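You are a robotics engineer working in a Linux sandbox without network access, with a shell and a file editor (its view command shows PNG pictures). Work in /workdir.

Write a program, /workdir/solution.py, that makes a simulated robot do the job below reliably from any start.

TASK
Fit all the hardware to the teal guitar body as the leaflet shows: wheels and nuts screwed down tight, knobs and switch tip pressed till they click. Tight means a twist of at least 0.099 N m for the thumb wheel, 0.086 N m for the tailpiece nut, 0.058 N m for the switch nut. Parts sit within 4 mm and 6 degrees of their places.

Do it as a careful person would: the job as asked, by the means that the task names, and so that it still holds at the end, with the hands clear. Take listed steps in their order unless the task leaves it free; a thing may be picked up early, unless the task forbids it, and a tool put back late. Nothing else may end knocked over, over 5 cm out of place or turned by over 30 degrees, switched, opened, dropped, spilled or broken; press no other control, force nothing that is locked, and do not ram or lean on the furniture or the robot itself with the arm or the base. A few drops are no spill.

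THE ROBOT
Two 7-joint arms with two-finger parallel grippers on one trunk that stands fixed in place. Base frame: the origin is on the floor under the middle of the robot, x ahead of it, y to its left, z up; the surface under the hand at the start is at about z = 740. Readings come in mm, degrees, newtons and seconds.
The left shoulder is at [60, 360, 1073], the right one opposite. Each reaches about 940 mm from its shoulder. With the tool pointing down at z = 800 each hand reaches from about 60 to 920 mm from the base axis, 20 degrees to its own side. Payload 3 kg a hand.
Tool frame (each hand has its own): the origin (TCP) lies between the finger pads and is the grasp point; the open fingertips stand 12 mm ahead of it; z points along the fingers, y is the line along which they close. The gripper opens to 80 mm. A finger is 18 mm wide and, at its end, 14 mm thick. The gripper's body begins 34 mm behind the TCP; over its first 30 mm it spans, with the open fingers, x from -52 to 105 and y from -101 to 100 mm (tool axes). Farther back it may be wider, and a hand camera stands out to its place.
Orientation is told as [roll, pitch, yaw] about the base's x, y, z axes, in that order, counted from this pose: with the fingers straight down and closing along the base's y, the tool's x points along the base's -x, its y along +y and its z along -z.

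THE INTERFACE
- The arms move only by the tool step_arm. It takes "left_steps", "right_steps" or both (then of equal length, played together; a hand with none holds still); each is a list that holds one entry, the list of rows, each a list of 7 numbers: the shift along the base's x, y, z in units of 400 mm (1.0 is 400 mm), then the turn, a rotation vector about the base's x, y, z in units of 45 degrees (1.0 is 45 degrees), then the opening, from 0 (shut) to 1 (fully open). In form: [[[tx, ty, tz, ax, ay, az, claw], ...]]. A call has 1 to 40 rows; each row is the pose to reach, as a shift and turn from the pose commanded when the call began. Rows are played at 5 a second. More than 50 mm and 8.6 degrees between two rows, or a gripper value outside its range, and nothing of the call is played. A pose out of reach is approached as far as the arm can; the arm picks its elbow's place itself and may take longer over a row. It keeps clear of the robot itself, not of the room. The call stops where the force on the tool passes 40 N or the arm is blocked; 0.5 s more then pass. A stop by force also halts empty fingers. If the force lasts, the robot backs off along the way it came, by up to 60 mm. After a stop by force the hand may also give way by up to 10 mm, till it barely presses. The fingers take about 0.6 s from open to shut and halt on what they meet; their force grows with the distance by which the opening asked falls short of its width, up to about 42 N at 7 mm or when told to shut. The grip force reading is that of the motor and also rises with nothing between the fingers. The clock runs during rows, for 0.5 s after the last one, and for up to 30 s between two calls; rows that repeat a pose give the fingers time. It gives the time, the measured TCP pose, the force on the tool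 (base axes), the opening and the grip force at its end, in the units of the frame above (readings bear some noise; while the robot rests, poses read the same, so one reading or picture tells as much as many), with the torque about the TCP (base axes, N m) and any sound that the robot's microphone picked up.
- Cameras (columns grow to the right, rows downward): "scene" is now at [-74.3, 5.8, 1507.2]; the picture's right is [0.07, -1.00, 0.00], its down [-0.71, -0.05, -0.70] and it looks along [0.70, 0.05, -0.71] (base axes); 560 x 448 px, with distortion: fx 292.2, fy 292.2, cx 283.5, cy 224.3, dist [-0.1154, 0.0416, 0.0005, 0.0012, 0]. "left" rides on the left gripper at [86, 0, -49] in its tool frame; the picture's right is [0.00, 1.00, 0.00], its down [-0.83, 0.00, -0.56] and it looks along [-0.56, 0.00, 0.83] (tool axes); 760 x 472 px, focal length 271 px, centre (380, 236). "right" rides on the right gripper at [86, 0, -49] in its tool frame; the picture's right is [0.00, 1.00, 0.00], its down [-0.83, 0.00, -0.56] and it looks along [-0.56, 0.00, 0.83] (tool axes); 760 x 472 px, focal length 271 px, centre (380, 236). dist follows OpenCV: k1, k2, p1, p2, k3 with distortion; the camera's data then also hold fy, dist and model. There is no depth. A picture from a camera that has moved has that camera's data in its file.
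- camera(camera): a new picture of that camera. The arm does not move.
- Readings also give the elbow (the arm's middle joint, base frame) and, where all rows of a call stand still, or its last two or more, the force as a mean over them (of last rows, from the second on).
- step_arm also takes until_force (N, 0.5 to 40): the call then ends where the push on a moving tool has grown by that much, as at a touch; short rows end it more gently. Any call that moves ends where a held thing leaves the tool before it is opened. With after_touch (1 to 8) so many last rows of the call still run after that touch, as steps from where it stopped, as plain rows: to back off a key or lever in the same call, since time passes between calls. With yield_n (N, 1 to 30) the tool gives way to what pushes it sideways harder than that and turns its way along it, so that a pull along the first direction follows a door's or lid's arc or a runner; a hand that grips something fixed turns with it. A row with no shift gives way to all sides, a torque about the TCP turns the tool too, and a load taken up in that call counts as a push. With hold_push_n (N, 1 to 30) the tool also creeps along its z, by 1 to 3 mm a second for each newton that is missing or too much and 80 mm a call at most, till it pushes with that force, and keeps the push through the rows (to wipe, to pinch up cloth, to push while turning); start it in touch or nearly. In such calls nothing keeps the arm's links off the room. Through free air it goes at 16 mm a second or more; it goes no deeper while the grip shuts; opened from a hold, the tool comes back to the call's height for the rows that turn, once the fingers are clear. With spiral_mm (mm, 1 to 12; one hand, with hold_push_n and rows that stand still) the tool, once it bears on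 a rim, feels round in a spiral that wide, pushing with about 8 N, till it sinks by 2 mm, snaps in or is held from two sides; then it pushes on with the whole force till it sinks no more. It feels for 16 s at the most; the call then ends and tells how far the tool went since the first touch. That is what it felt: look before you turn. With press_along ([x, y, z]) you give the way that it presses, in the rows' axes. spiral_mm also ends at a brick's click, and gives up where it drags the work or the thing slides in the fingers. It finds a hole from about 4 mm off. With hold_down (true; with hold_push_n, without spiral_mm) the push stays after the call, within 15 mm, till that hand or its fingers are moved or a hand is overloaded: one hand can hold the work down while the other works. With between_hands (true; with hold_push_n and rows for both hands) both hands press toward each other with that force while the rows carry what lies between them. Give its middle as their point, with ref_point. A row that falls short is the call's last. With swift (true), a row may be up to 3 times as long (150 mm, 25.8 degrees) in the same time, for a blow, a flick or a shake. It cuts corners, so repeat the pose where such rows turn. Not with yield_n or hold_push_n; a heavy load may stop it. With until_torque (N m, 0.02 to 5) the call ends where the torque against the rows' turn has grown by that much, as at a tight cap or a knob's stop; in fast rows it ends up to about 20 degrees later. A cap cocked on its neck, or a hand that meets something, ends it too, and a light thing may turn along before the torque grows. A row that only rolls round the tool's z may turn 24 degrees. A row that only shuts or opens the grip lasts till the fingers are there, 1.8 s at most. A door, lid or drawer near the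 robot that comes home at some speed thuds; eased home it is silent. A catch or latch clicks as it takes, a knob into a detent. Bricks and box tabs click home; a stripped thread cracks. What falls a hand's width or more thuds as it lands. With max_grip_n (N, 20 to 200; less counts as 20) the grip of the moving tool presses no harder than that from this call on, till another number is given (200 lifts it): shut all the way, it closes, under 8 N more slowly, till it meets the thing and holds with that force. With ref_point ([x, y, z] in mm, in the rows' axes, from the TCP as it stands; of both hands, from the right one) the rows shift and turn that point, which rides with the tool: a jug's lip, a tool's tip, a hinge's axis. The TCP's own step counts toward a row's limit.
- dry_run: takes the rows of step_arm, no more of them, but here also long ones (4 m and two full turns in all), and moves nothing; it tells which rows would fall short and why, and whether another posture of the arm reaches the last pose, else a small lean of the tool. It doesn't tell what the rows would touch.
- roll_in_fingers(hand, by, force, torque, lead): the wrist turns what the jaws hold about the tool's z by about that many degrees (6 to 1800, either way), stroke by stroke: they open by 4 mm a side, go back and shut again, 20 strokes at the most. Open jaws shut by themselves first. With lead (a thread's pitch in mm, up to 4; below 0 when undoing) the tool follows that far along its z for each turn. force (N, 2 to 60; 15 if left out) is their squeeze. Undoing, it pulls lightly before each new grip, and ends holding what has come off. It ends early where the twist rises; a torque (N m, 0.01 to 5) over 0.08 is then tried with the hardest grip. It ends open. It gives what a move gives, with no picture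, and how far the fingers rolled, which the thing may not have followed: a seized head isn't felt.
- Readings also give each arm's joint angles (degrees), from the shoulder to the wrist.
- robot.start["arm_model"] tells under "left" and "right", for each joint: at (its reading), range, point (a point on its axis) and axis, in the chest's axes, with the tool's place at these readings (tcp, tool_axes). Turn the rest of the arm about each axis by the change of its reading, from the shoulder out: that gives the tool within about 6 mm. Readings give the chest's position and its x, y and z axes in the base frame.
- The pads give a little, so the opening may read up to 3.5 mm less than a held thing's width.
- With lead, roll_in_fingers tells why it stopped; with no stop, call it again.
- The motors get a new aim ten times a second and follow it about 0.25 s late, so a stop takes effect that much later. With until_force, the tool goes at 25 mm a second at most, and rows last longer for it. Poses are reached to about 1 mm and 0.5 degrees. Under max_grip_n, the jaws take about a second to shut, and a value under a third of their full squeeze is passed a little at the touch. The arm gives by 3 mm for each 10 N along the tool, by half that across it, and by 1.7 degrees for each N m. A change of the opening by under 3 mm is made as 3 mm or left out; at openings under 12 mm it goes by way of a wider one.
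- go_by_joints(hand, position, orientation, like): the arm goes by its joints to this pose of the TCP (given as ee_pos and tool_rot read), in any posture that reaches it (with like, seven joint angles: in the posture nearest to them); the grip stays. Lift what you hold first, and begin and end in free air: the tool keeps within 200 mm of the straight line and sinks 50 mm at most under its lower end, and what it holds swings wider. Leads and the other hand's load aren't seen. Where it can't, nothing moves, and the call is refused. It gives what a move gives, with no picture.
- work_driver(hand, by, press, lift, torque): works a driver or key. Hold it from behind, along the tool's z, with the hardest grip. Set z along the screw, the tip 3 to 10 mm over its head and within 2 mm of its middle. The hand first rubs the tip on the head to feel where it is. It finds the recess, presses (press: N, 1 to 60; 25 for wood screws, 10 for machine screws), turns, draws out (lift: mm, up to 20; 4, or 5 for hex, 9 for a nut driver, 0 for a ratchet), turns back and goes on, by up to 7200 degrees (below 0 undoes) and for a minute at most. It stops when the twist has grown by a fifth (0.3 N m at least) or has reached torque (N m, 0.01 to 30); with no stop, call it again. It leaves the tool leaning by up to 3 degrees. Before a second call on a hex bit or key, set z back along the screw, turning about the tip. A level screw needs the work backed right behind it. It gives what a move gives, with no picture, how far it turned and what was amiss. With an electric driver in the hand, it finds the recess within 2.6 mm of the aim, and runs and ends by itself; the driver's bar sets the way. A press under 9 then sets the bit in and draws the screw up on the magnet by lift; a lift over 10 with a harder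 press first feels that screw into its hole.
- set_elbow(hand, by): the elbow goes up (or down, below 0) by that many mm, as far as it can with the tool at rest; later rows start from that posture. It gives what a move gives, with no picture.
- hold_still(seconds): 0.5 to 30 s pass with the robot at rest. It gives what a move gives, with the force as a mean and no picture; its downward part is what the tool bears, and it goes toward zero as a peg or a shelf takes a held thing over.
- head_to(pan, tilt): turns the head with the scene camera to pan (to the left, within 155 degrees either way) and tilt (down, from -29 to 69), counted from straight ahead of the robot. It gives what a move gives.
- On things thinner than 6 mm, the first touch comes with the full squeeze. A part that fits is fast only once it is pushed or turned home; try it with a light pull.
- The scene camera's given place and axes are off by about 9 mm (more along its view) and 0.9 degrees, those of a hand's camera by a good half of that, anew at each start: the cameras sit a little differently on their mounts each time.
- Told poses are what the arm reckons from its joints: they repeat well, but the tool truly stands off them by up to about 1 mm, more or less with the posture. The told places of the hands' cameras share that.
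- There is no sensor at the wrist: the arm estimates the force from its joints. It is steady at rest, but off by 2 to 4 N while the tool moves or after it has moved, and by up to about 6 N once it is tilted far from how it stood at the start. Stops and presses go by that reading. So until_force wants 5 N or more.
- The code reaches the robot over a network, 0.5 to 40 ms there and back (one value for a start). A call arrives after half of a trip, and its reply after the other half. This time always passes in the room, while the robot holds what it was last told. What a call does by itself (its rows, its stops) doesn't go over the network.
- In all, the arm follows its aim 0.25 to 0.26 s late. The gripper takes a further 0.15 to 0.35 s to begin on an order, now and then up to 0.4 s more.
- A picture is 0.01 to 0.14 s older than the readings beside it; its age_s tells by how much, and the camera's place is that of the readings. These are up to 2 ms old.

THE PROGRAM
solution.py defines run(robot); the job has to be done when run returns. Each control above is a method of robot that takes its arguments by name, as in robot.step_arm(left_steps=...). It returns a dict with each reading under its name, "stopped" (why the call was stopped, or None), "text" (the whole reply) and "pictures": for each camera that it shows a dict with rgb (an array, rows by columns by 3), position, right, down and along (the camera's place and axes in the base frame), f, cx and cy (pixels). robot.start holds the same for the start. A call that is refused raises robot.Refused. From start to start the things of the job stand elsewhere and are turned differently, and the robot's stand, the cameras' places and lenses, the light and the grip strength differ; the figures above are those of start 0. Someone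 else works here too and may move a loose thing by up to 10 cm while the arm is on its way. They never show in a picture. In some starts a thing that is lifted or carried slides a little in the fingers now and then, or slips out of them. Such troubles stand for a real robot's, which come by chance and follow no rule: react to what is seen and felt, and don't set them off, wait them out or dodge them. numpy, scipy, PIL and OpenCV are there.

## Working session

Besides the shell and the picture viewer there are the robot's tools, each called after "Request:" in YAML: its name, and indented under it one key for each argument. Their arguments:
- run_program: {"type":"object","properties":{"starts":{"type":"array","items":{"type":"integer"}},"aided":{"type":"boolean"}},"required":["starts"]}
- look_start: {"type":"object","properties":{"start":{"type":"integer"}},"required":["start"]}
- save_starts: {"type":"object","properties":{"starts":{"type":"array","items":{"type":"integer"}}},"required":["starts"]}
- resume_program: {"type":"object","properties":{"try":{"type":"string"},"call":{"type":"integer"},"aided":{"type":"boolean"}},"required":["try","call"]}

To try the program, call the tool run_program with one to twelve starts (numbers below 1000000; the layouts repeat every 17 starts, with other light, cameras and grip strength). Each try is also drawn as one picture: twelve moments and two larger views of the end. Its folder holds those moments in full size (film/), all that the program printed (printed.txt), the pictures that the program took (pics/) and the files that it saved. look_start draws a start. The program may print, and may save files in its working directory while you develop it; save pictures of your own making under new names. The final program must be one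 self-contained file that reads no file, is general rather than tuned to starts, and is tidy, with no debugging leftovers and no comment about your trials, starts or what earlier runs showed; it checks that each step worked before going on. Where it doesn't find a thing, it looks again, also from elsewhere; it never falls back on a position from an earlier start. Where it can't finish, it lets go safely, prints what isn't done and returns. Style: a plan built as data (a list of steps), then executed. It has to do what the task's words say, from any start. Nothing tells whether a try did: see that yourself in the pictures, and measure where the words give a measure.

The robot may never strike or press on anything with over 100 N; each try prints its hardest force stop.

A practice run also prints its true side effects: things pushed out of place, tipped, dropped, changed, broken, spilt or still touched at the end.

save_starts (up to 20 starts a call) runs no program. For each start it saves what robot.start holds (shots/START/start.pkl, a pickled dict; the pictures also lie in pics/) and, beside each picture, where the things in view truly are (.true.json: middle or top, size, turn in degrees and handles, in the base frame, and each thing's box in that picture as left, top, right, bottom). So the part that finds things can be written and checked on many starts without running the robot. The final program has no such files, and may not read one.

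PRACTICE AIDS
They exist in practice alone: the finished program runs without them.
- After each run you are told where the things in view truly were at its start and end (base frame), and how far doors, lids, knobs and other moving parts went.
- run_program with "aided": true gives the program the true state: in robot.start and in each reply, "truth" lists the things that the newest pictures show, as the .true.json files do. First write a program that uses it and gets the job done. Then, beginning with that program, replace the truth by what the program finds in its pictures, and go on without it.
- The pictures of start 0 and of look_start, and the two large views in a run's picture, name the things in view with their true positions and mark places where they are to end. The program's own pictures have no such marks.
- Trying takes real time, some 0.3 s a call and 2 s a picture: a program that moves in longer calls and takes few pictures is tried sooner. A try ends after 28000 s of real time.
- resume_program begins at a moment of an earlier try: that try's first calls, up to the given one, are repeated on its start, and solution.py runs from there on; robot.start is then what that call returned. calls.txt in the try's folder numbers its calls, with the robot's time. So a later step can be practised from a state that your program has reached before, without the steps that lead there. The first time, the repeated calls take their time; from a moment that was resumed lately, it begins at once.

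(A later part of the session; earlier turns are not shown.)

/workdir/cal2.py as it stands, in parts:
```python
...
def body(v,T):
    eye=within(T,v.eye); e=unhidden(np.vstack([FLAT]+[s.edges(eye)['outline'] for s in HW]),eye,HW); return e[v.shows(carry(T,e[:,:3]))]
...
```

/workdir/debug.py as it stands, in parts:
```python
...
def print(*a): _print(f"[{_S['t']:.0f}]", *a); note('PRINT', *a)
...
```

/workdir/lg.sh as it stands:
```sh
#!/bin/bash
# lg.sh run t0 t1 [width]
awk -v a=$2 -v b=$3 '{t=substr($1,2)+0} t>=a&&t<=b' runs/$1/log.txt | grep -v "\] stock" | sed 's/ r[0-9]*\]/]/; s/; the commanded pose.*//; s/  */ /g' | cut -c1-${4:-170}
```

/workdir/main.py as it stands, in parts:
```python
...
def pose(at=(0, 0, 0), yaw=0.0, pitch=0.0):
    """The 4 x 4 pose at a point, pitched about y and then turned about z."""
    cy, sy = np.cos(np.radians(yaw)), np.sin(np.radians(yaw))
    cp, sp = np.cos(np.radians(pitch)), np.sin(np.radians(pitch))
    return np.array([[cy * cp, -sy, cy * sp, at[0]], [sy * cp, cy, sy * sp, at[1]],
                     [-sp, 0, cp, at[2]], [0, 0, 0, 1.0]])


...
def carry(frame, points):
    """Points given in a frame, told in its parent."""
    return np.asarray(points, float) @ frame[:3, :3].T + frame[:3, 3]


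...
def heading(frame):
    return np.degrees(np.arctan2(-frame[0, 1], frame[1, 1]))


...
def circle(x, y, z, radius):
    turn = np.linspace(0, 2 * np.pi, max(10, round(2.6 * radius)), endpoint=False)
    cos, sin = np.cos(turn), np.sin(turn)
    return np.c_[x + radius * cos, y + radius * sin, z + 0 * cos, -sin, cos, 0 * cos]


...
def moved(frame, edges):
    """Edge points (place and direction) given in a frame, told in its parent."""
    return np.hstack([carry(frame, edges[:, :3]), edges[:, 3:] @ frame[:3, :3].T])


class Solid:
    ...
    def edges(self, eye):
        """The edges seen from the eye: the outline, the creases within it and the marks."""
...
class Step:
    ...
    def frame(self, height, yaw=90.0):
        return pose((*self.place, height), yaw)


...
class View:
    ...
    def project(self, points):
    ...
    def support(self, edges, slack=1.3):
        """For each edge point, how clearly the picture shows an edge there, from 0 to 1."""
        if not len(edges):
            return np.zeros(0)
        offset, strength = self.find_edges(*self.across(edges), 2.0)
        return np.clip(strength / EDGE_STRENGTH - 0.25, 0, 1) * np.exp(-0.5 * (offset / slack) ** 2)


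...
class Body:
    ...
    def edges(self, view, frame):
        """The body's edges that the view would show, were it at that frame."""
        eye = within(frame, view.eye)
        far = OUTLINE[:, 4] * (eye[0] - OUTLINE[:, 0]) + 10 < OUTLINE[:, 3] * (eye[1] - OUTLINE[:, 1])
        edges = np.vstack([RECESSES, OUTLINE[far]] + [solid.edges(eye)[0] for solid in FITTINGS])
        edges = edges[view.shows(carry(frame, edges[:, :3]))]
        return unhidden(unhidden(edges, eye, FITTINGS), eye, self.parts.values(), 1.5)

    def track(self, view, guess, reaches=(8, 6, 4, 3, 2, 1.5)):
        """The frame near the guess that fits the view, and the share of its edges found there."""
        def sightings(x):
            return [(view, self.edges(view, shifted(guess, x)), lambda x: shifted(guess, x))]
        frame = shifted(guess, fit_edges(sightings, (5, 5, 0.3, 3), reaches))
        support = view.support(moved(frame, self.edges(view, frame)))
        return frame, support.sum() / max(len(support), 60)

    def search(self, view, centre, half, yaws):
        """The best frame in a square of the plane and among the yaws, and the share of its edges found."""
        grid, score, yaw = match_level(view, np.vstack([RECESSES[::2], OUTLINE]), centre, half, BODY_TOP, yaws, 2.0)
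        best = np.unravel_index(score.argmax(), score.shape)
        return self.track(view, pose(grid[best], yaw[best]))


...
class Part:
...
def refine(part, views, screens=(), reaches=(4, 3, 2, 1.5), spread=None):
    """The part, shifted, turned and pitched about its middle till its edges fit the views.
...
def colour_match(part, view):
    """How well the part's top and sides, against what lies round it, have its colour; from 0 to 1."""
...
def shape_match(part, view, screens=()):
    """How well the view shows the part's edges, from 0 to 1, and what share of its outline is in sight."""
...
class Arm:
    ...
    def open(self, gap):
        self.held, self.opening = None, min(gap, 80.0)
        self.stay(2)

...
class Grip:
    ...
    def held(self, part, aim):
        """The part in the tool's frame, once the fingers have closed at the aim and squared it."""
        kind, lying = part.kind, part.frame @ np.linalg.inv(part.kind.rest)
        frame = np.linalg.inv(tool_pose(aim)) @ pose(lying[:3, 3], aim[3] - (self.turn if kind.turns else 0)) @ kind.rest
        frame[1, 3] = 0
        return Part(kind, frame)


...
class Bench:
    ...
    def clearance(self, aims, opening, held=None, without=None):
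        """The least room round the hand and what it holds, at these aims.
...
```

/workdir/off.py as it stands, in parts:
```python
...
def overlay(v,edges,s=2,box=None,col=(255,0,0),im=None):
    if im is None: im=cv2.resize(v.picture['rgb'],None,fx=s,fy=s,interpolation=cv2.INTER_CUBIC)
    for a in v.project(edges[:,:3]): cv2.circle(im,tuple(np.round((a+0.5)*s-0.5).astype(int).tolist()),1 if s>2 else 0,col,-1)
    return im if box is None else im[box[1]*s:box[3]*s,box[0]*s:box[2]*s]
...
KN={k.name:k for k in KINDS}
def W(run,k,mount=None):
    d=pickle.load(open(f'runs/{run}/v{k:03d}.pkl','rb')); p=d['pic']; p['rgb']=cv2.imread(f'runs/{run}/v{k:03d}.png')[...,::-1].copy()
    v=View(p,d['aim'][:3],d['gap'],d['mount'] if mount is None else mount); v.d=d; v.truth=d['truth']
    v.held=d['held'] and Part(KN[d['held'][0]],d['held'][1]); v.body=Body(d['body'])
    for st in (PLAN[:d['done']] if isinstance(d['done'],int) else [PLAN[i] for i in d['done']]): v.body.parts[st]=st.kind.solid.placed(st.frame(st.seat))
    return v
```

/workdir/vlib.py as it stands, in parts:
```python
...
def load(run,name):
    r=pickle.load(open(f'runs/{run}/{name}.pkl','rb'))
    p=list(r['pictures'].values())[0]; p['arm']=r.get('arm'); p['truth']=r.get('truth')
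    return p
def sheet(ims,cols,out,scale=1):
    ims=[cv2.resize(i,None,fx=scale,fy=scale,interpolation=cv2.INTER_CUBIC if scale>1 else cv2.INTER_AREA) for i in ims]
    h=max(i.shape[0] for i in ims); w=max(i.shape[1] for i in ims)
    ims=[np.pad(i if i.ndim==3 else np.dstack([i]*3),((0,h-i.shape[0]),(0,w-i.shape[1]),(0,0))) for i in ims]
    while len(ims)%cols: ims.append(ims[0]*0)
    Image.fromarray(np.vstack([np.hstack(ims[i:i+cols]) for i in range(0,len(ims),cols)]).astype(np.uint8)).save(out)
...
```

```bash
cd /workdir
./lg.sh 019_start11 455 720 230 | grep -v "\] look" | head -50; ./lg.sh 019_start8 470 600 230| grep -v "\] look" | head -30
```

```text
[459 #240] stroke 34 12 0.26
[463 #243] stroke 34 12 0.10
[468 #246] stroke 34 12 0.22
[471 #251] track [665.4 87. 782.1] -90.02 0.93
[471 #251] in place thumb wheel 0.66 [0. 0. 2.8]
[471 #251] DONE thumb wheel
[471 #251] way bridge [679. 419. 744.8] left Grip(turn=180, pitch=0, skew=0, along=0, room=7) None
[483 #258] inspect bridge [678.5 419.5 744.8] [-0.4 0.5 -0. ] [('tailpiece', 0.0), ('bridge', 0.33)]
[489 #267] way bridge [678.8 419.6 744.8] left Grip(turn=180, pitch=0, skew=0, along=0, room=7) None
[500 #272] inspect bridge [678.3 419.6 744.8] [-0.4 0. -0. ] [('tailpiece', 0.13), ('bridge', 0.2)]
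[506 #281] way bridge [678.9 419.6 744.9] left Grip(turn=180, pitch=0, skew=0, along=0, room=7) None
[516 #286] inspect bridge [678.5 419.5 744.8] [-0.4 -0.1 -0.1] [('tailpiece', 0.08), ('bridge', 0.34)]
[522 #295] way bridge [678.9 419.5 744.7] left Grip(turn=180, pitch=0, skew=0, along=0, room=7) None
[532 #300] inspect bridge [678.6 419.3 744.7] [-0.2 -0.3 -0. ] [('tailpiece', 0.12), ('bridge', 0.38)]
[540 #309] way bridge [678.9 419.5 744.7] left Grip(turn=180, pitch=0, skew=0, along=0, room=7) None
[550 #314] inspect bridge [678.4 419.4 744.7] [-0.5 -0.1 -0. ] [('tailpiece', 0.15), ('bridge', 0.32)]
[556 #323] way bridge [679. 419.5 744.9] left Grip(turn=180, pitch=0, skew=0, along=0, room=7) None
[568 #328] inspect bridge [678.5 419.2 744.8] [-0.5 -0.2 -0. ] [('tailpiece', 0.11), ('bridge', 0.39)]
[573 #337] PRINT bridge: the bridge could not be picked up; looking again
[582 #341] body anew [665.2 86.3 781.7] -90.03 0.91
[591 #345] track [665. 86.1 782.3] -90.08 0.86
[591 #345] in place bridge 0.33 [ 0.1 -0.1 10.4]
[593 #349] track [665. 86. 782.1] -90.06 0.85
[593 #349] in place bridge 0.31 [ 0.1 0.4 10.8]
[597 #353] track [665.1 86.3 781.7] -90.01 0.86
[597 #353] in place bridge 0.35 [-0.5 0.2 10.1]
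[603 #361] way bridge [678.9 419.4 744.8] left Grip(turn=180, pitch=0, skew=0, along=0, room=7) None
[614 #366] inspect bridge [678.5 419.3 744.8] [-0.4 -0.1 -0.1] [('tailpiece', 0.09), ('bridge', 0.29)]
[620 #375] way bridge [678.8 419.4 744.8] left Grip(turn=180, pitch=0, skew=0, along=0, room=7) None
[630 #380] inspect bridge [678.5 419.3 744.8] [-0.4 -0.1 -0. ] [('tailpiece', 0.12), ('bridge', 0.33)]
[636 #389] way bridge [678.9 419.4 744.6] left Grip(turn=180, pitch=0, skew=0, along=0, room=7) None
[646 #394] inspect bridge [679.9 421.4 745.7] [1. 2. 1.1] [('tailpiece', 0.0), ('bridge', 0.0)]
[652 #403] way bridge [678.7 419.6 744.8] left Grip(turn=180, pitch=0, skew=0, along=0, room=7) None
[662 #408] inspect bridge [678.5 419.4 744.8] [-0.3 -0.2 -0. ] [('tailpiece', 0.07), ('bridge', 0.4)]
[667 #417] way bridge [679.1 419.5 744.7] left Grip(turn=180, pitch=0, skew=0, along=0, room=7) None
[678 #422] inspect bridge [678.7 419.3 744.7] [-0.4 -0.2 -0. ] [('tailpiece', 0.09), ('bridge', 0.3)]
[683 #431] way bridge [679. 419.4 744.8] left Grip(turn=180, pitch=0, skew=0, along=0, room=7) None
[695 #436] inspect bridge [678.9 419.4 744.7] [-0. -0. -0.1] [('tailpiece', 0.09), ('bridge', 0.34)]
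[700 #445] PRINT bridge: the bridge could not be picked up; looking again
[710 #449] body anew [665.2 86. 781.8] -90.04 0.91
[716 #453] track [665.1 86.2 782.5] -90.09 0.86
[716 #453] in place bridge 0.32 [ 0.1 -0. 10.4]
[718 #457] track [665. 85.9 782.3] -90.05 0.86
[718 #457] in place bridge 0.34 [ 0. 0.5 10.2]
[477 #272] inspect bridge [ 735.3 -566.6 745.8] [-0.1 0.7 1.1] [('tailpiece', 0.0), ('bridge', 0.0)]
[482 #281] way bridge [ 489.2 -567.9 745.1] right Grip(turn=0, pitch=0, skew=0, along=0, room=7) None
[490 #286] inspect bridge [ 489.5 -568. 746.2] [ 0.2 -0.2 1.2] [('tailpiece', 0.0), ('bridge', 0.0)]
[525 #313] way bridge [503.1 224.9 744.8] left Grip(turn=0, pitch=0, skew=0, along=0, room=7) None
[535 #318] inspect bridge [503.6 227. 745.9] [0.5 2.1 1.1] [('tailpiece', 0.0), ('bridge', 0.0)]
[542 #327] way bridge [503.1 225.6 744.7] left Grip(turn=0, pitch=0, skew=0, along=0, room=7) None
[550 #332] inspect bridge [503.5 227.6 745.8] [0.4 2.1 1.1] [('tailpiece', 0.0), ('bridge', 0.0)]
[555 #341] PRINT bridge: the bridge could not be picked up; looking again
[566 #347] body anew [439.7 -22. 782.3] -92.32 0.87
[574 #351] track [439.6 -21.7 782.6] -92.33 0.83
[574 #351] in place bridge 0.28 [ 0.2 0.3 10.4]
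[577 #355] track [439.6 -21.9 782.5] -92.29 0.86
[577 #355] in place bridge 0.38 [ 0.2 -0.3 10.7]
[583 #359] track [439.7 -21.7 782.6] -92.27 0.92
[583 #359] in place bridge 0.34 [ 0. -0. 10.8]
[595 #369] way bridge [503.1 225.8 744.8] left Grip(turn=0, pitch=0, skew=0, along=0, room=7) None
```

```bash
cd /workdir && cat runs/019_start12/printed.txt; grep -n "DONE" runs/019_start12/log.txt | tail -1; awk 'f{print} /DONE tailpiece nut/{c++; if(c==2) f=1}' runs/019_start12/log.txt | grep -v "\] look" | sed 's/ r[0-9]*\]/]/; s/  */ /g' | cut -c1-260 | head -24
```

```text
[861] black pickup: the black pickup could not be picked up; looking again
[962] black pickup: the black pickup could not be picked up; looking again
[1063] black pickup: the black pickup could not be picked up; looking again
[1163] black pickup: the black pickup could not be picked up; looking again
[1272] black pickup: the black pickup could not be picked up; looking again
[1381] black pickup: the black pickup could not be picked up; looking again
[1407] Stopping: the black pickup could not be fitted.
[1414] Not done: black pickup, gold pickup, pickup ring, pickup ring, switch ring, switch nut, switch tip, cream knob, cream knob, black knob, black knob
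165:[782 #455 r2959] DONE tailpiece nut
[782 #455] way black pickup [451.3 375.3 755.1] left Grip(turn=0, pitch=0, skew=0, along=0, room=7) None
[792 #462] inspect black pickup [452.1 375.1 755.2] [ 0.8 -0.1 0.1] [('black pickup', 0.92), ('gold pickup', 0.96)]
[798 #471] stock [('pickup ring', 574.0, 305.0, 744.0, 0.94), ('pickup ring', 718.0, 394.0, 744.0, 0.93), ('black pickup', 451.0, 375.0, 755.0, 0.88), ('switch ring', 579.0, -374.0, 759.0, 0.88), ('gold pickup', 475.0, 449.0, 755.0, 0.87), ('cream knob', 747.0
[798 #471] way black pickup [451.5 374.9 755.2] left Grip(turn=0, pitch=0, skew=0, along=0, room=7) None
[806 #476] inspect black pickup [451.9 375.1 755.3] [0.4 0.1 0.1] [('black pickup', 0.92), ('gold pickup', 0.92)]
[812 #485] stock [('pickup ring', 574.0, 305.0, 744.0, 0.96), ('pickup ring', 718.0, 394.0, 744.0, 0.93), ('black pickup', 451.0, 375.0, 755.0, 0.89), ('switch ring', 579.0, -374.0, 759.0, 0.88), ('gold pickup', 475.0, 449.0, 755.0, 0.87), ('cream knob', 747.0
[812 #485] way black pickup [451.4 374.9 755.1] left Grip(turn=0, pitch=0, skew=0, along=0, room=7) None
[820 #490] inspect black pickup [451.9 375.1 755.2] [0.5 0.2 0.1] [('black pickup', 0.9), ('gold pickup', 0.94)]
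[826 #499] stock [('pickup ring', 574.0, 305.0, 744.0, 0.95), ('pickup ring', 718.0, 394.0, 744.0, 0.93), ('black pickup', 451.0, 375.0, 755.0, 0.9), ('gold pickup', 475.0, 449.0, 755.0, 0.89), ('switch ring', 579.0, -374.0, 759.0, 0.88), ('cream knob', 747.0,
[826 #499] way black pickup [451.4 374.8 755.3] left Grip(turn=0, pitch=0, skew=0, along=0, room=7) None
[834 #504] inspect black pickup [451.9 375. 755.3] [0.5 0.2 0. ] [('black pickup', 0.91), ('gold pickup', 0.95)]
[839 #513] stock [('pickup ring', 574.0, 305.0, 744.0, 0.96), ('pickup ring', 718.0, 394.0, 744.0, 0.93), ('black pickup', 451.0, 375.0, 755.0, 0.9), ('switch ring', 579.0, -374.0, 759.0, 0.88), ('cream knob', 747.0, -411.0, 748.0, 0.87), ('gold pickup', 475.0
[839 #513] way black pickup [451.4 374.9 755.4] left Grip(turn=0, pitch=0, skew=0, along=0, room=7) None
[848 #518] inspect black pickup [451.9 375.3 755.4] [0.5 0.4 0. ] [('black pickup', 0.9), ('gold pickup', 0.94)]
[853 #527] stock [('pickup ring', 574.0, 305.0, 744.0, 0.94), ('pickup ring', 718.0, 394.0, 744.0, 0.93), ('black pickup', 451.0, 375.0, 755.0, 0.9), ('switch ring', 579.0, -374.0, 759.0, 0.88), ('gold pickup', 475.0, 449.0, 755.0, 0.88), ('cream knob', 747.0,
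[853 #527] way black pickup [451.2 375. 755.4] left Grip(turn=0, pitch=0, skew=0, along=0, room=7) None
[861 #532] inspect black pickup [451.9 375.1 755.3] [ 0.6 0.1 -0.1] [('black pickup', 0.9), ('gold pickup', 0.93)]
[861 #532] PRINT black pickup: the black pickup could not be picked up; looking again
[866 #537] body anew [574.3 4.1 782.3] -93.26 0.89
[866 #537] stock [('pickup ring', 574.0, 305.0, 744.0, 0.94), ('gold pickup', 452.0, 375.0, 755.0, 0.93), ('pickup ring', 718.0, 394.0, 744.0, 0.93), ('switch ring', 579.0, -374.0, 759.0, 0.88), ('gold pickup', 475.0, 449.0, 755.0, 0.88), ('cream knob', 747.0,
[871 #541] track [574.3 4. 782.5] -93.23 0.86
[871 #541] in place black pickup 0.26 [ -0.2 0. -15.4]
[877 #545] track [574.1 4. 782.6] -93.21 0.87
[877 #545] in place black pickup 0.11 [ 0.1 0.2 -16.2]
```

```bash
cd /workdir && grep -B1 "inspect" runs/019_start11/log.txt | grep -A1 -E "^\[483|^\[646" | grep look | cut -c1-50; grep -B1 "inspect" runs/019_start8/log.txt | grep -E "^\[(535|550)" | grep look | cut -c1-50;  grep -B1 "inspect" runs/019_start12/log.txt | grep -E "^\[(792)" | grep look | cut -c1-50; for d in runs/019_*; do echo $d $(grep "inspect" $d/log.txt | python3 -c "
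import sys,re
for l in sys.stdin:
    n=re.search(r'inspect (.*?) \[',l)[1]; g=dict(eval(re.search(r'\[\(.*',l)[0].replace('np.float64','')))
    o=max([v for k,v in g.items() if k!=n] or [0])
    if g[n]<0.6 or o>g[n]-0.3: print(n.replace(' ','_')+':%.2f/%.2f'%(g[n],o),end=' ')
" | tr ' ' '\n' | awk -F: '{c[$1]++; if(c[$1]<=3) print}'); done
```

```text
[483 #258 r1434] look 22 left [678.  419.7 794.9  
[646 #394 r1834] look 52 left [678.9 419.1 794.5  
[535 #318 r1643] look 35 left [502.7 225.5 795.3  
[550 #332 r1674] look 38 left [503.4 225.8 795.6  
[792 #462 r2985] look 39 left [451.5 375.8 813.4  
runs/019_start0 tailpiece:0.00/0.00 switch_tip:0.32/0.00
runs/019_start1 switch_nut:0.55/0.36 switch_tip:0.52/0.00
runs/019_start10 thumb_wheel:0.00/0.00 switch_tip:0.57/0.00 black_knob:0.45/0.17 black_knob:0.34/0.19 black_knob:0.29/0.19
runs/019_start11 bridge:0.33/0.00 bridge:0.20/0.13 bridge:0.34/0.08 black_pickup:0.62/0.57 switch_nut:0.67/0.49
runs/019_start12 bridge:0.40/0.05 bridge:0.41/0.00 black_pickup:0.92/0.96 black_pickup:0.92/0.92 black_pickup:0.90/0.94
runs/019_start13 thumb_wheel:0.00/0.02
runs/019_start14 switch_nut:0.64/0.42 switch_tip:0.50/0.00
runs/019_start15 bridge:0.00/0.00 switch_nut:0.74/0.48 switch_tip:0.59/0.00 switch_tip:0.00/0.00
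runs/019_start16 tailpiece_nut:0.00/0.08
runs/019_start2
runs/019_start5 switch_nut:0.67/0.39
runs/019_start8 bridge:0.35/0.26 bridge:0.00/0.00 bridge:0.00/0.00 black_pickup:0.00/0.00 switch_tip:0.50/0.00
```

```bash
cd /workdir && python3 -c "
from off import *
ims=[]
for run,k,name in (('019_start11',22,'bridge'),('019_start11',52,'bridge'),('019_start8',35,'bridge'),('019_start12',39,'black pickup')):
    v=W(run,k)
    t=min(v.truth,key=lambda t:np.hypot(*(np.array(t['centre'][:2])-v.d['aim'][:2])))
    print(t)
    kind=KN[name]
    p=refine(Part(kind,pose((*t['centre'][:2],740),t['yaw']+90)),[v],reaches=(7,5,3,2,1.5))
    print(p.middle,shape_match(p,v),colour_match(p,v),[v.support(e,1.2).mean() for e in p.edges(v) if len(e)])
    u,w=v.project(p.middle).astype(int)
    box=(u-130,max(w-130,0),u+130,max(w-130,0)+260)
    ims.append(overlay(v,np.vstack(p.edges(v)),2,box))
vlib.sheet(ims,4,'v/a.png')
"
```

```text
{'name': 'guitar bridge', 'centre': [679.0, 420.0, 747.0], 'size': [14.0, 92.0, 14.0], 'yaw': 87.0, 'tilt': 0, 'foot_top_z': [740.0, 754.0]}
[678.55 419.55 744.73] (np.float64(0.7808995691224009), 1.0) 0.4183011 [np.float64(0.6710982227719908), np.float64(0.9541704483656348), np.float64(0.8589661490263991)]
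{'name': 'guitar bridge', 'centre': [679.0, 420.0, 747.0], 'size': [14.0, 92.0, 14.0], 'yaw': 87.0, 'tilt': 0, 'foot_top_z': [740.0, 754.0]}
[678.42 419.41 744.76] (np.float64(0.7070985185217662), 1.0) 0.0 [np.float64(0.5519491311538061), np.float64(0.9498165789098547), np.float64(0.8184635693796618)]
{'name': 'guitar bridge', 'centre': [502.0, 226.0, 747.0], 'size': [14.0, 92.0, 14.0], 'yaw': -86.0, 'tilt': 0, 'foot_top_z': [740.0, 754.0]}
[502.3  225.76 744.76] (np.float64(0.6597857702126312), 1.0) 0.0 [np.float64(0.5138513761034212), np.float64(0.7939736420660994), np.float64(0.8115934254497118)]
{'name': 'black pickup', 'centre': [451.0, 375.0, 755.0], 'size': [38.0, 70.0, 30.0], 'yaw': -85.0, 'tilt': 0, 'foot_top_z': [740.0, 770.0]}
[451.98 375.11 755.31] (np.float64(0.9155531805784879), 1.0) 1.0 [np.float64(0.9445188672345336), np.float64(0.9857145741320191), np.float64(0.8370239538176539)]
```

View /workdir/v/a.png

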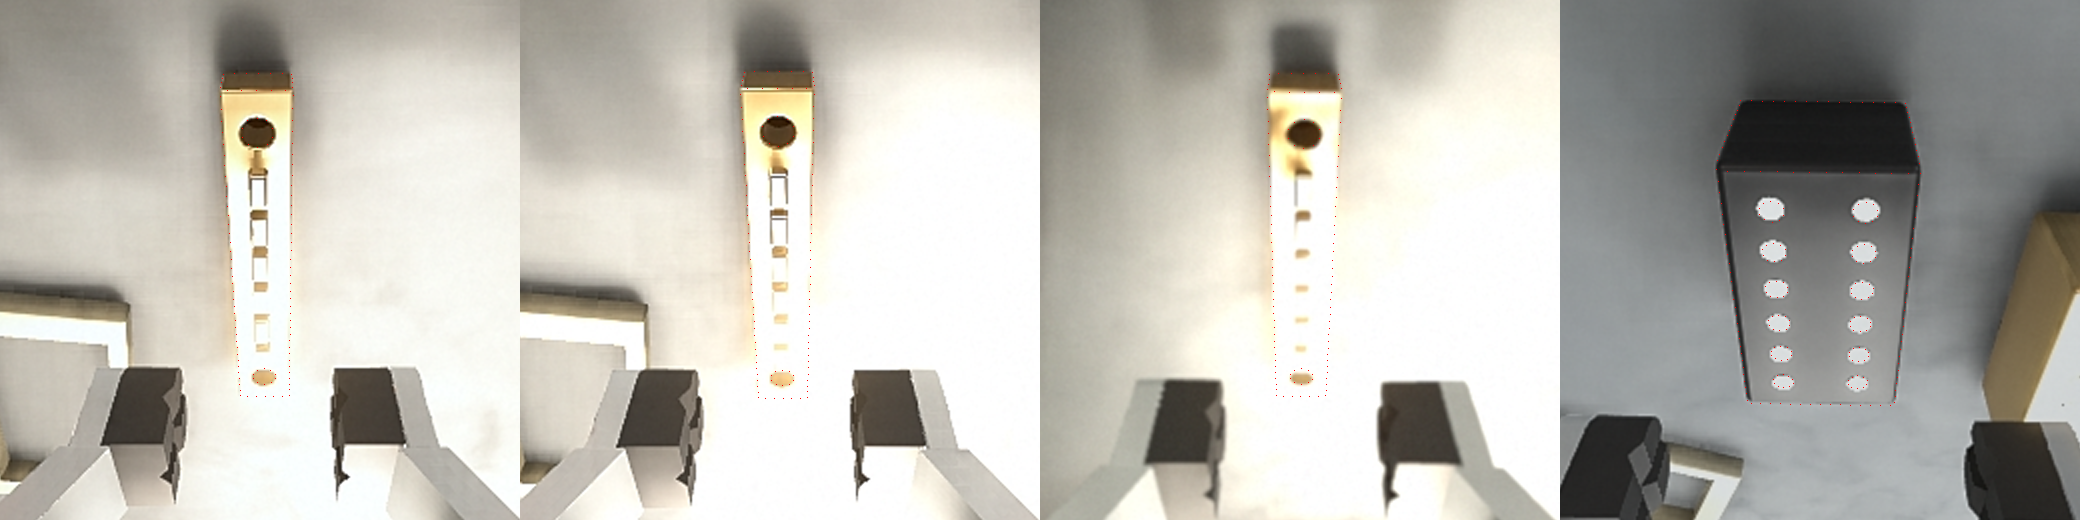

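```bash
cd /workdir && for d in runs/019_*; do echo $d $(awk '/\] look/{k=$5} /\] track|\] body anew/{if($NF<0.66) printf "%s:%s ", k,$NF}' $d/log.txt); done
```

```text
runs/019_start0 106:0.47
runs/019_start1 89:0.61
runs/019_start10 87:0.53 88:0.58 99:0.56 100:0.57 133:0.49
runs/019_start11
runs/019_start12
runs/019_start13
runs/019_start14
runs/019_start15 72:0.63 84:0.63 107:0.63 167:0.62 168:0.62
runs/019_start16
runs/019_start2 35:0.40
runs/019_start5 83:0.52 84:0.45 86:0.50
runs/019_start8
```

```bash
cd /workdir && python3 -c "
from off import *
ims=[]
for run,k in (('019_start0',106),('019_start2',35),('019_start5',84),('019_start10',133)):
    v=W(run,k)
    g=[t for t in v.truth if 'guitar' in t['name'] and 'bridge' not in t['name']]
    f,share=v.body.track(v,v.body.frame)
    E=moved(f,v.body.edges(v,f)); s=v.support(E)
    print(run,k,v.d['aim'],len(E),share,f[:3,3],heading(f),v.body.frame[:3,3],[ (t['centre'],t['yaw']) for t in g],v.d['done'])
    im=overlay(v,E[s>0.5],1,None,(0,255,0)); im=overlay(v,E[s<=0.5],1,None,(255,0,0),im)
    for e,c in ((E[s>0.5],(0,255,0)),(E[s<=0.5],(255,0,0))):
        for a in v.project(e[:,:3]): cv2.circle(im,tuple(a.round().astype(int).tolist()),1,c,-1)
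    ims.append(im)
vlib.sheet(ims,2,'v/a.png')
"
```

```text
019_start0 106 [717.9 -75.4 836.8 116.4   0.3] 60 0.5636597142075375 [618.94  75.69 783.06] 89.71614331555894 [618.34  76.5  782.92] [([620.0, 80.0, 775.0], 90.0)] [0, 1, 2, 3, 4, 5, 6, 7, 8, 9, 10, 11, 12, 13, 14, 15]
019_start2 35 [417.2  96.3 836.  168.9   0.5] 252 0.38427609010481223 [459.23  -9.42 782.35] -89.73932772606868 [458.43 -10.64 782.52] [([458.0, -11.0, 775.0], -91.0)] [0, 1, 2, 3, 4]
019_start5 84 [330.4  81.2 836.1 -28.7   0.1] 59 0.6128114064929188 [478.26 -23.21 782.35] -68.6748696219143 [478.67 -23.34 782.18] [([481.0, -28.0, 775.0], -68.0)] [0, 1, 2, 3, 4, 5, 6, 7, 8, 9, 10, 11, 12, 13, 14, 15]
019_start10 133 [432.4 127.7 836.3 -28.8   0.3] 68 0.8151540218656422 [581.54  25.02 782.47] -68.34805711384915 [581.11  24.24 782.21] [([582.0, 20.0, 775.0], -69.0)] [0, 1, 2, 3, 4, 5, 6, 7, 8, 9, 10, 11, 12, 13, 14, 15]
```

View /workdir/v/a.png

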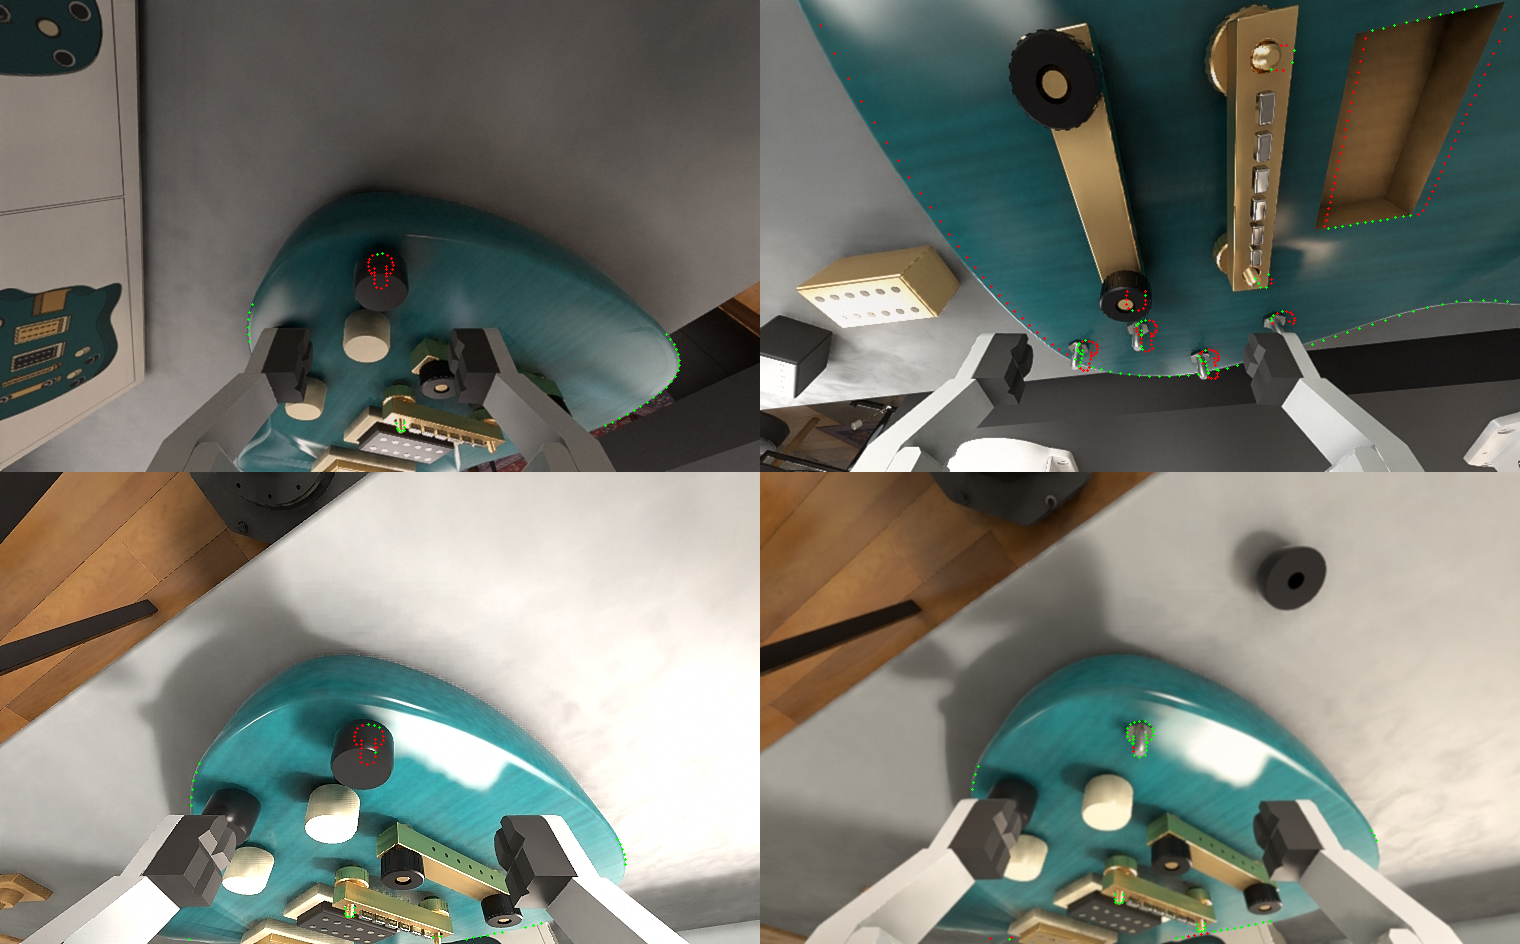

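```bash
cd /workdir && python3 -c "
from off import *
import glob
for d in sorted(glob.glob('runs/019_*')):
    for f in sorted(glob.glob(d+'/v*.pkl')):
        D=pickle.load(open(f,'rb'))
        if not D['held']: continue
        v=W(d[5:],int(f[-7:-4])); p=Part(v.held.kind,v.tool@v.held.frame)
        fit=refine(p,[v],(),(8,6,4,3,2,1.5),(1.5,1.5,1.0,0.5,2)); m=shape_match(fit,v)[0]
        c=[t for t in v.truth if np.linalg.norm(np.array(t['centre'])-p.middle)<15]
        sh=np.linalg.inv(v.tool)[:3,:3]@(fit.middle-p.middle)
        if m<0.55 or (c and c[0]['tilt']>2) or np.abs(sh).max()>1.8: print(d[9:],f[-7:-4],p.kind.name,round(m,2),sh,[(np.linalg.inv(v.tool)[:3,:3]@(t['centre']-p.middle),t['tilt']) for t in c])
"
```

```text
start0 020 thumb wheel 0.96 [-2.12  0.03  0.09] [(array([ 0.73,  0.54, -0.11]), 0)]
start0 024 thumb wheel 0.97 [-1.97  0.01  0.32] [(array([0.3 , 0.98, 0.05]), 1)]
start10 032 tailpiece nut 0.93 [-0.45 -0.05  0.08] [(array([ 0.53,  0.19, -0.24]), 10)]
start10 093 black knob 0.58 [-1.64 -0.16  0.86] [(array([ 1.68, -0.06, -0.48]), 180)]
start10 094 black knob 0.44 [-2.83  0.03  0.21] [(array([ 2.91, -0.1 , -3.21]), 176)]
start10 095 black knob 0.54 [ 1.59 -0.1  -1.69] [(array([ 5.64,  0.37, -3.82]), 176)]
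start12 012 tailpiece 0.88 [ 0.08  0.02 -0.32] [(array([ 0.15, -0.45,  0.25]), 10)]
start13 029 thumb wheel 0.74 [-0.13 -0.    1.33] [(array([-0.14,  0.25,  1.62]), 180)]
start16 032 tailpiece nut 0.7 [-2.11  0.14  0.75] [(array([ 0.22,  0.31, -0.5 ]), 0)]
start2 029 tailpiece nut 0.67 [-1.93 -0.09  0.72] [(array([0.7 , 0.29, 0.13]), 0)]
start5 012 tailpiece 0.91 [0.25 0.05 2.18] [(array([ 0.59, -0.48,  1.86]), 0)]
start8 071 gold pickup 0.83 [-0.61  0.01 -0.01] [(array([-0.44, -0.66, -0.22]), 20)]
```

```bash
cd /workdir && cat runs/019_start0/printed.txt runs/019_start15/printed.txt; for s in 0 15; do awk 'f{print} /DONE switch nut/{f=1} /DONE switch tip/{f=0}' runs/019_start$s/log.txt | grep -v "\] stock\|\] track" | sed 's/ r[0-9]*\]/]/; s/  */ /g; s/; the commanded.*//' | cut -c1-150 | awk '/\] press/{p=p" "$4"/"$5; next} {if(p){print p; p=""} print}' | head -44; done
```

```text
[898] pickup ring: there is no room to set the pickup ring in; looking again
[951] pickup ring: there is no room to set the pickup ring in; looking again
[1343] switch tip: the switch tip did not click; looking again
[1552] black knob: the guitar body is not where it was; looking again
[1591] All the hardware is fitted.
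[898] pickup ring: there is no room to set the pickup ring in; looking again
[940] pickup ring: the pickup ring is not seated; looking again
[1305] switch tip: the switch tip is not on its shaft; looking again
[1395] switch tip: no switch tip is in sight; looking again
[1825] All the hardware is fitted.
[1240 #772] way switch tip [ 592.4 -228. 746. ] right Grip(turn=180, pitch=0, skew=0, along=0, room=7) [ 540.7 -208.8 753.3 150. 0. ]
[1248 #777] look 81 right [ 592.2 -226.9 794.9 64.2 -0.1]
[1248 #777] inspect switch tip [ 593.2 -227.9 746. ] [ 0.8 0. -0. ] [('switch tip', 0.65), ('switch tip', 0.32)]
[1252 #779] took switch tip [-0.2 0. -0.1 0.2 0.1] 11.00
[1269 #789] look 82 right [ 506.3 -158.1 916.8 0. 10. ]
[1271 #793] look 83 right [ 577.3 -258.5 889. 0. 25. ]
[1271 #793] way switch tip [ 539.1 -207.6 746. ] right Grip(turn=180, pitch=0, skew=0, along=0, room=7) [ 540.7 -208.8 753.3 150. 0. ]
[1277 #798] look 84 right [ 539.3 -207.4 794.7 -29.9 0.1]
[1277 #798] inspect switch tip [ 539.7 -208.1 746. ] [ 0.6 -0.5 0. ] [('switch tip', 0.63), ('switch tip', 0.7)]
[1277 #798] way switch tip [ 539.7 -208.1 746. ] right Grip(turn=0, pitch=50, skew=0.0, along=0.0, room=7.0) None
[1284 #804] look 85 right [ 584.1 -231.7 797. -28.1 50.2]
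[1284 #804] inspect switch tip [ 539. -207.7 746. ] [-0.6 0.4 -0. ] [('switch tip', 0.85), ('switch tip', 0.6)]
[1289 #806] took switch tip [ 0.1 -0.2 -0.3 0.1 -0.2] 11.00
[1295 #811] look 86 right [525.1 203.8 834.3 -15.8 -0.1]
[1295 #811] hold 0.63 [ 0.7 0.1 -0.9] [ 0. -0.3 0. ] 11.00
[1300 #814] > step_arm stopped in row 4 (right hand): the force on the tool changed by as much as was asked
[1300 #814] lowered False 27.13 [-0.8 0.2 5.1 0.3 -0.1] -0.50
[1317 #815] > step_arm the right tool went since the first touch: [-1.3, -1.2, -2.5]
[1317 #815] spiral 23.19 [-2.1 -0.7 0.9 3.8 -1.9] 11.50
[1324 #822] look 87 right [535. 202. 836.6 -49.3 -0.1]
[1324 #822] in place switch tip 0.59 [-0.8 0.5 23.5]
[1330 #825] > step_arm stopped in row 10 (right hand): the force on the tool changed by as much as was asked
 1.36/2.70 1.26/6.70 1.16/8.00 1.26/10.00 1.26/11.40 1.16/13.00 0.96/15.70 0.56/17.80 0.16/20.40 0.06/21.80 -0.24/24.40 -0.24/27.00 -0.34/30.50 -0.44/31.80 -0.44/33.60 -0.54/36.90
[1342 #841] > step_arm stopped in row 1 (right hand): the force on the tool passed its limit at 40 N (the readings are from after the stop)
[1343 #842] PRINT switch tip: the switch tip did not click; looking again
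[1353 #848] look 88 left [625.1 76.6 909.5 -0. 10.1]
[1353 #848] body anew [618.2 76.2 782.1] 89.70 0.83
[1357 #852] look 89 left [533.1 201.5 835.7 -51.8 0. ]
[1357 #852] in place switch tip 0.67 [-0.6 0.1 22.5]
[1360 #856] look 90 left [532.5 201.9 836.5 -51.3 0. ]
[1360 #856] in place switch tip 0.65 [-0.8 0.3 22.4]
[1367 #859] > step_arm stopped in row 10 (left hand): the force on the tool changed by as much as was asked
 -0.29/0.00 -0.29/3.90 -0.39/7.00 -0.39/9.20 -0.49/14.60 -0.49/16.80 -0.79/22.30
[1372 #866] > step_arm heard: snap
 -4.89/14.90
[1375 #871] look 91 left [532.7 201.5 835.6 -51.6 0.1]
[1375 #871] in place switch tip 0.45 [ 0.1 0.5 16.8]
[1375 #871] DONE switch tip
[1179 #713] way switch tip [ 500.4 -392.7 746. ] right Grip(turn=180, pitch=0, skew=0, along=0, room=4) [ 686.5 -317.7 753.3 90. 0. ]
[1188 #718] look 73 right [ 500.4 -392.7 795.2 -20.7 -0.1]
[1188 #718] inspect switch tip [ 499.7 -392.8 746. ] [-0.7 -0.1 -0. ] [('switch tip', 0.67), ('switch tip', 0.59)]
[1192 #720] took switch tip [-0.3 0.6 0.5 0.1 0.1] 11.20
[1208 #730] look 74 right [ 653.1 -267.3 917. 0.5 9.9]
[1210 #734] look 75 right [ 723.3 -367.7 888.8 -0.2 24.9]
[1210 #734] way switch tip [ 685.3 -317.2 746. ] right Grip(turn=0, pitch=50, skew=0.0, along=0.0, room=7.0) None
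[1218 #739] look 76 right [ 683.5 -367.3 797.9 -92.6 50.1]
[1218 #739] inspect switch tip [ 685.6 -316.9 746. ] [ 0.3 0.3 -0. ] [('switch tip', 0.75), ('switch tip', 0.7)]
[1222 #741] took switch tip [ 0.4 0.2 -0. -0.1 -0.2] 11.20
[1232 #747] look 77 right [ 705.1 -198. 832.7 103.9 0.3]
[1232 #747] hold 0.96 [ 0.3 -0.1 -0.8] [-0. -2.2 -0. ] 11.20
[1237 #750] > step_arm stopped in row 5 (right hand): the force on the tool changed by as much as was asked
[1237 #750] lowered False 28.16 [-0.1 -0.7 6.2 -0.1 0. ] 1.10
[1254 #751] > step_arm the right tool went since the first touch: [-0.1, -3.5, -0.4]
[1254 #751] spiral 27.71 [-0.3 -4.3 5.7 -0.9 -0.3] 8.70
[1258 #757] look 78 right [ 704.4 -196.7 832.3 104.4 0. ]
[1258 #757] hold 0.93 [ 0.1 -0.2 -0.6] [-0. -2.3 -0. ] 11.20
[1264 #760] > step_arm stopped in row 5 (right hand): the force on the tool changed by as much as was asked
[1264 #760] lowered False 28.08 [ 0.6 -0.1 6.1 -0.4 0.3] 1.90
[1281 #761] > step_arm the right tool went since the first touch: [0.6, -3.5, -0.2]
[1281 #761] spiral 27.74 [ 1.1 -3.8 5.7 -0.9 -0.1] 10.80
[1285 #767] look 79 right [ 704.8 -195.3 832.1 104.4 -0.1]
[1285 #767] hold 0.91 [-0.3 -0.3 -0.3] [ 0. -2.5 0. ] 11.20
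[1290 #770] > step_arm stopped in row 4 (right hand): the force on the tool changed by as much as was asked
[1290 #770] lowered False 28.10 [ 0.1 0.5 6. 0.1 -0.4] 1.00
[1299 #771] > step_arm the right tool went since the first touch: [6.6, -8.8, -17.1] / stopped in row 10 (right hand): it sank and bears again, or is 
[1299 #771] spiral 10.84 [ 6.7 -8.5 -11.2 -0.4 0. ] 3.20
[1305 #777] look 80 right [ 702.5 -188.7 835.6 108.1 -0.2]
[1305 #777] in place switch tip 0.20 [ 0.1 -0.4 22.5]
[1305 #777] PRINT switch tip: the switch tip is not on its shaft; looking again
[1309 #781] look 81 right [624.5 -61.2 908.9 -0.1 9.9]
[1309 #781] body anew [618. -61.4 782.1] -90.82 0.88
[1314 #785] look 82 right [ 702.6 -187.3 836.4 108.1 0.2]
[1314 #785] in place switch tip 0.33 [ 0.3 -0. 15.7]
[1319 #789] look 83 right [ 701.9 -188. 836.4 -12. 0. ]
[1319 #789] in place switch tip 0.37 [ 0.1 -0.2 16.3]
[1325 #793] look 84 right [ 702.1 -186.9 836.1 132.1 0.1]
[1325 #793] in place switch tip 0.30 [-0.1 0.3 15.9]
[1330 #797] look 85 right [ 668.8 -138.9 916.6 0. 10. ]
[1332 #801] look 86 right [ 739.6 -238.7 889.7 0.1 24.9]
[1336 #805] look 87 right [ 498.7 -152.6 916.4 -0.2 9.9]
[1338 #809] look 88 right [ 569.8 -251.9 889.1 -0.1 25.1]
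[1342 #813] look 89 right [ 769.4 -151.4 916.8 -0.1 9.8]
```

```bash
cd /workdir && python3 -c "
from off import *
ims=[]
for run,k in (('019_start15',76),('019_start15',77),('019_start15',79),('019_start15',80),('019_start0',85),('019_start0',86),('019_start0',87),('019_start0',89)):
    v=W(run,k)
    f,share=v.body.track(v,v.body.frame)
    E=[moved(f,v.body.edges(v,f))]
    c=carry(f,(125,86,25))
    if v.held:
        p=refine(Part(v.held.kind,v.tool@v.held.frame),[v],(),(8,6,4,3,2,1.5),(1.5,1.5,1.0,0.5,2)); E+=p.edges(v); c=(c+p.middle)/2
        print(np.linalg.inv(v.tool)@p.frame)
    if v.d['aim'][4]>40: c=v.d['aim'][:3]+v.tool[:3,2]*65
    u,w=v.project(c).astype(int)
    box=(u-70,max(w-70,0),u+70,max(w-70,0)+140)
    ims.append(overlay(v,np.vstack(E),3,box))
vlib.sheet(ims,4,'v/a.png')
"; for d in runs/019_*; do awk 'f{print} /DONE switch nut/{f=1} /DONE switch tip/{f=0}' $d/log.txt | grep "lowered\|spiral" | sed 's/ r[0-9]*\]/]/; s/  */ /g' | sed "s/^/${d:9} /"; done
```

```text
[[-0.79  0.   -0.62 -1.67]
 [ 0.    1.    0.   -0.14]
 [ 0.62  0.   -0.79 12.29]
 [ 0.    0.    0.    1.  ]]
[[-0.79 -0.   -0.61 -1.88]
 [-0.    1.   -0.   -0.31]
 [ 0.61 -0.   -0.79 11.43]
 [ 0.    0.    0.    1.  ]]
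[[-0.77 -0.   -0.64 -0.51]
 [-0.    1.   -0.    0.13]
 [ 0.64  0.   -0.77 12.17]
 [ 0.    0.    0.    1.  ]]
start0 [1300 #814] lowered False 27.13 [-0.8 0.2 5.1 0.3 -0.1] -0.50
start0 [1317 #815] spiral 23.19 [-2.1 -0.7 0.9 3.8 -1.9] 11.50
start1 [1233 #722] lowered False 25.56 [ 0.3 -1.3 3.6 0. 0.1] -0.50
start1 [1250 #723] spiral 20.71 [-2.2 -3.5 -1.4 -3.3 -0.9] 1.00
start10 [1437 #904] lowered False 28.06 [ 0.5 -0.3 6. 0.4 -0.2] 0.10
start10 [1444 #905] spiral 23.72 [-0.4 -1.1 1.6 0.4 -0.6] 1.20
start11 [1972 #1322] lowered False 25.65 [ 0.3 -0.7 3.6 0.2 -0.1] -0.10
start11 [1977 #1323] spiral 22.70 [ 0.2 -0.7 0.7 0.1 0.2] 1.20
start14 [1106 #659] lowered False 26.84 [-0.1 -0.5 4.8 0.3 0. ] 0.30
start14 [1118 #660] spiral 22.10 [-0.2 -1.6 0. -2.2 -0.4] 0.10
start15 [1237 #750] lowered False 28.16 [-0.1 -0.7 6.2 -0.1 0. ] 1.10
start15 [1254 #751] spiral 27.71 [-0.3 -4.3 5.7 -0.9 -0.3] 8.70
start15 [1264 #760] lowered False 28.08 [ 0.6 -0.1 6.1 -0.4 0.3] 1.90
start15 [1281 #761] spiral 27.74 [ 1.1 -3.8 5.7 -0.9 -0.1] 10.80
start15 [1290 #770] lowered False 28.10 [ 0.1 0.5 6. 0.1 -0.4] 1.00
start15 [1299 #771] spiral 10.84 [ 6.7 -8.5 -11.2 -0.4 0. ] 3.20
start15 [1600 #1081] lowered False 25.47 [-0. 0.8 3.5 -0.1 0.1] 1.40
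start15 [1606 #1082] spiral 23.52 [-0.1 0.9 1.5 1.3 -0.2] 2.50
start16 [1456 #892] lowered False 27.53 [-0.3 0.5 5.5 -0.1 0. ] 0.20
start16 [1463 #893] spiral 22.15 [-0.1 -1.2 0.1 -0.5 -0.2] 0.30
start2 [1357 #823] lowered False 27.44 [ 0.1 -0.1 5.5 -0.2 0.1] 3.60
start2 [1362 #824] spiral 22.52 [ 0.3 -1.1 0.5 -0.1 -0.5] 2.90
start5 [1398 #879] lowered False 27.17 [ 0.1 -0. 5.1 -0.1 -0.3] 3.70
start5 [1405 #880] spiral 22.75 [-1.6 -1.8 0.6 0.2 -0.9] 2.80
start8 [1516 #946] lowered True 23.67 [ 0.3 -0.3 1.6 -0.5 -0.3] 7.80
```

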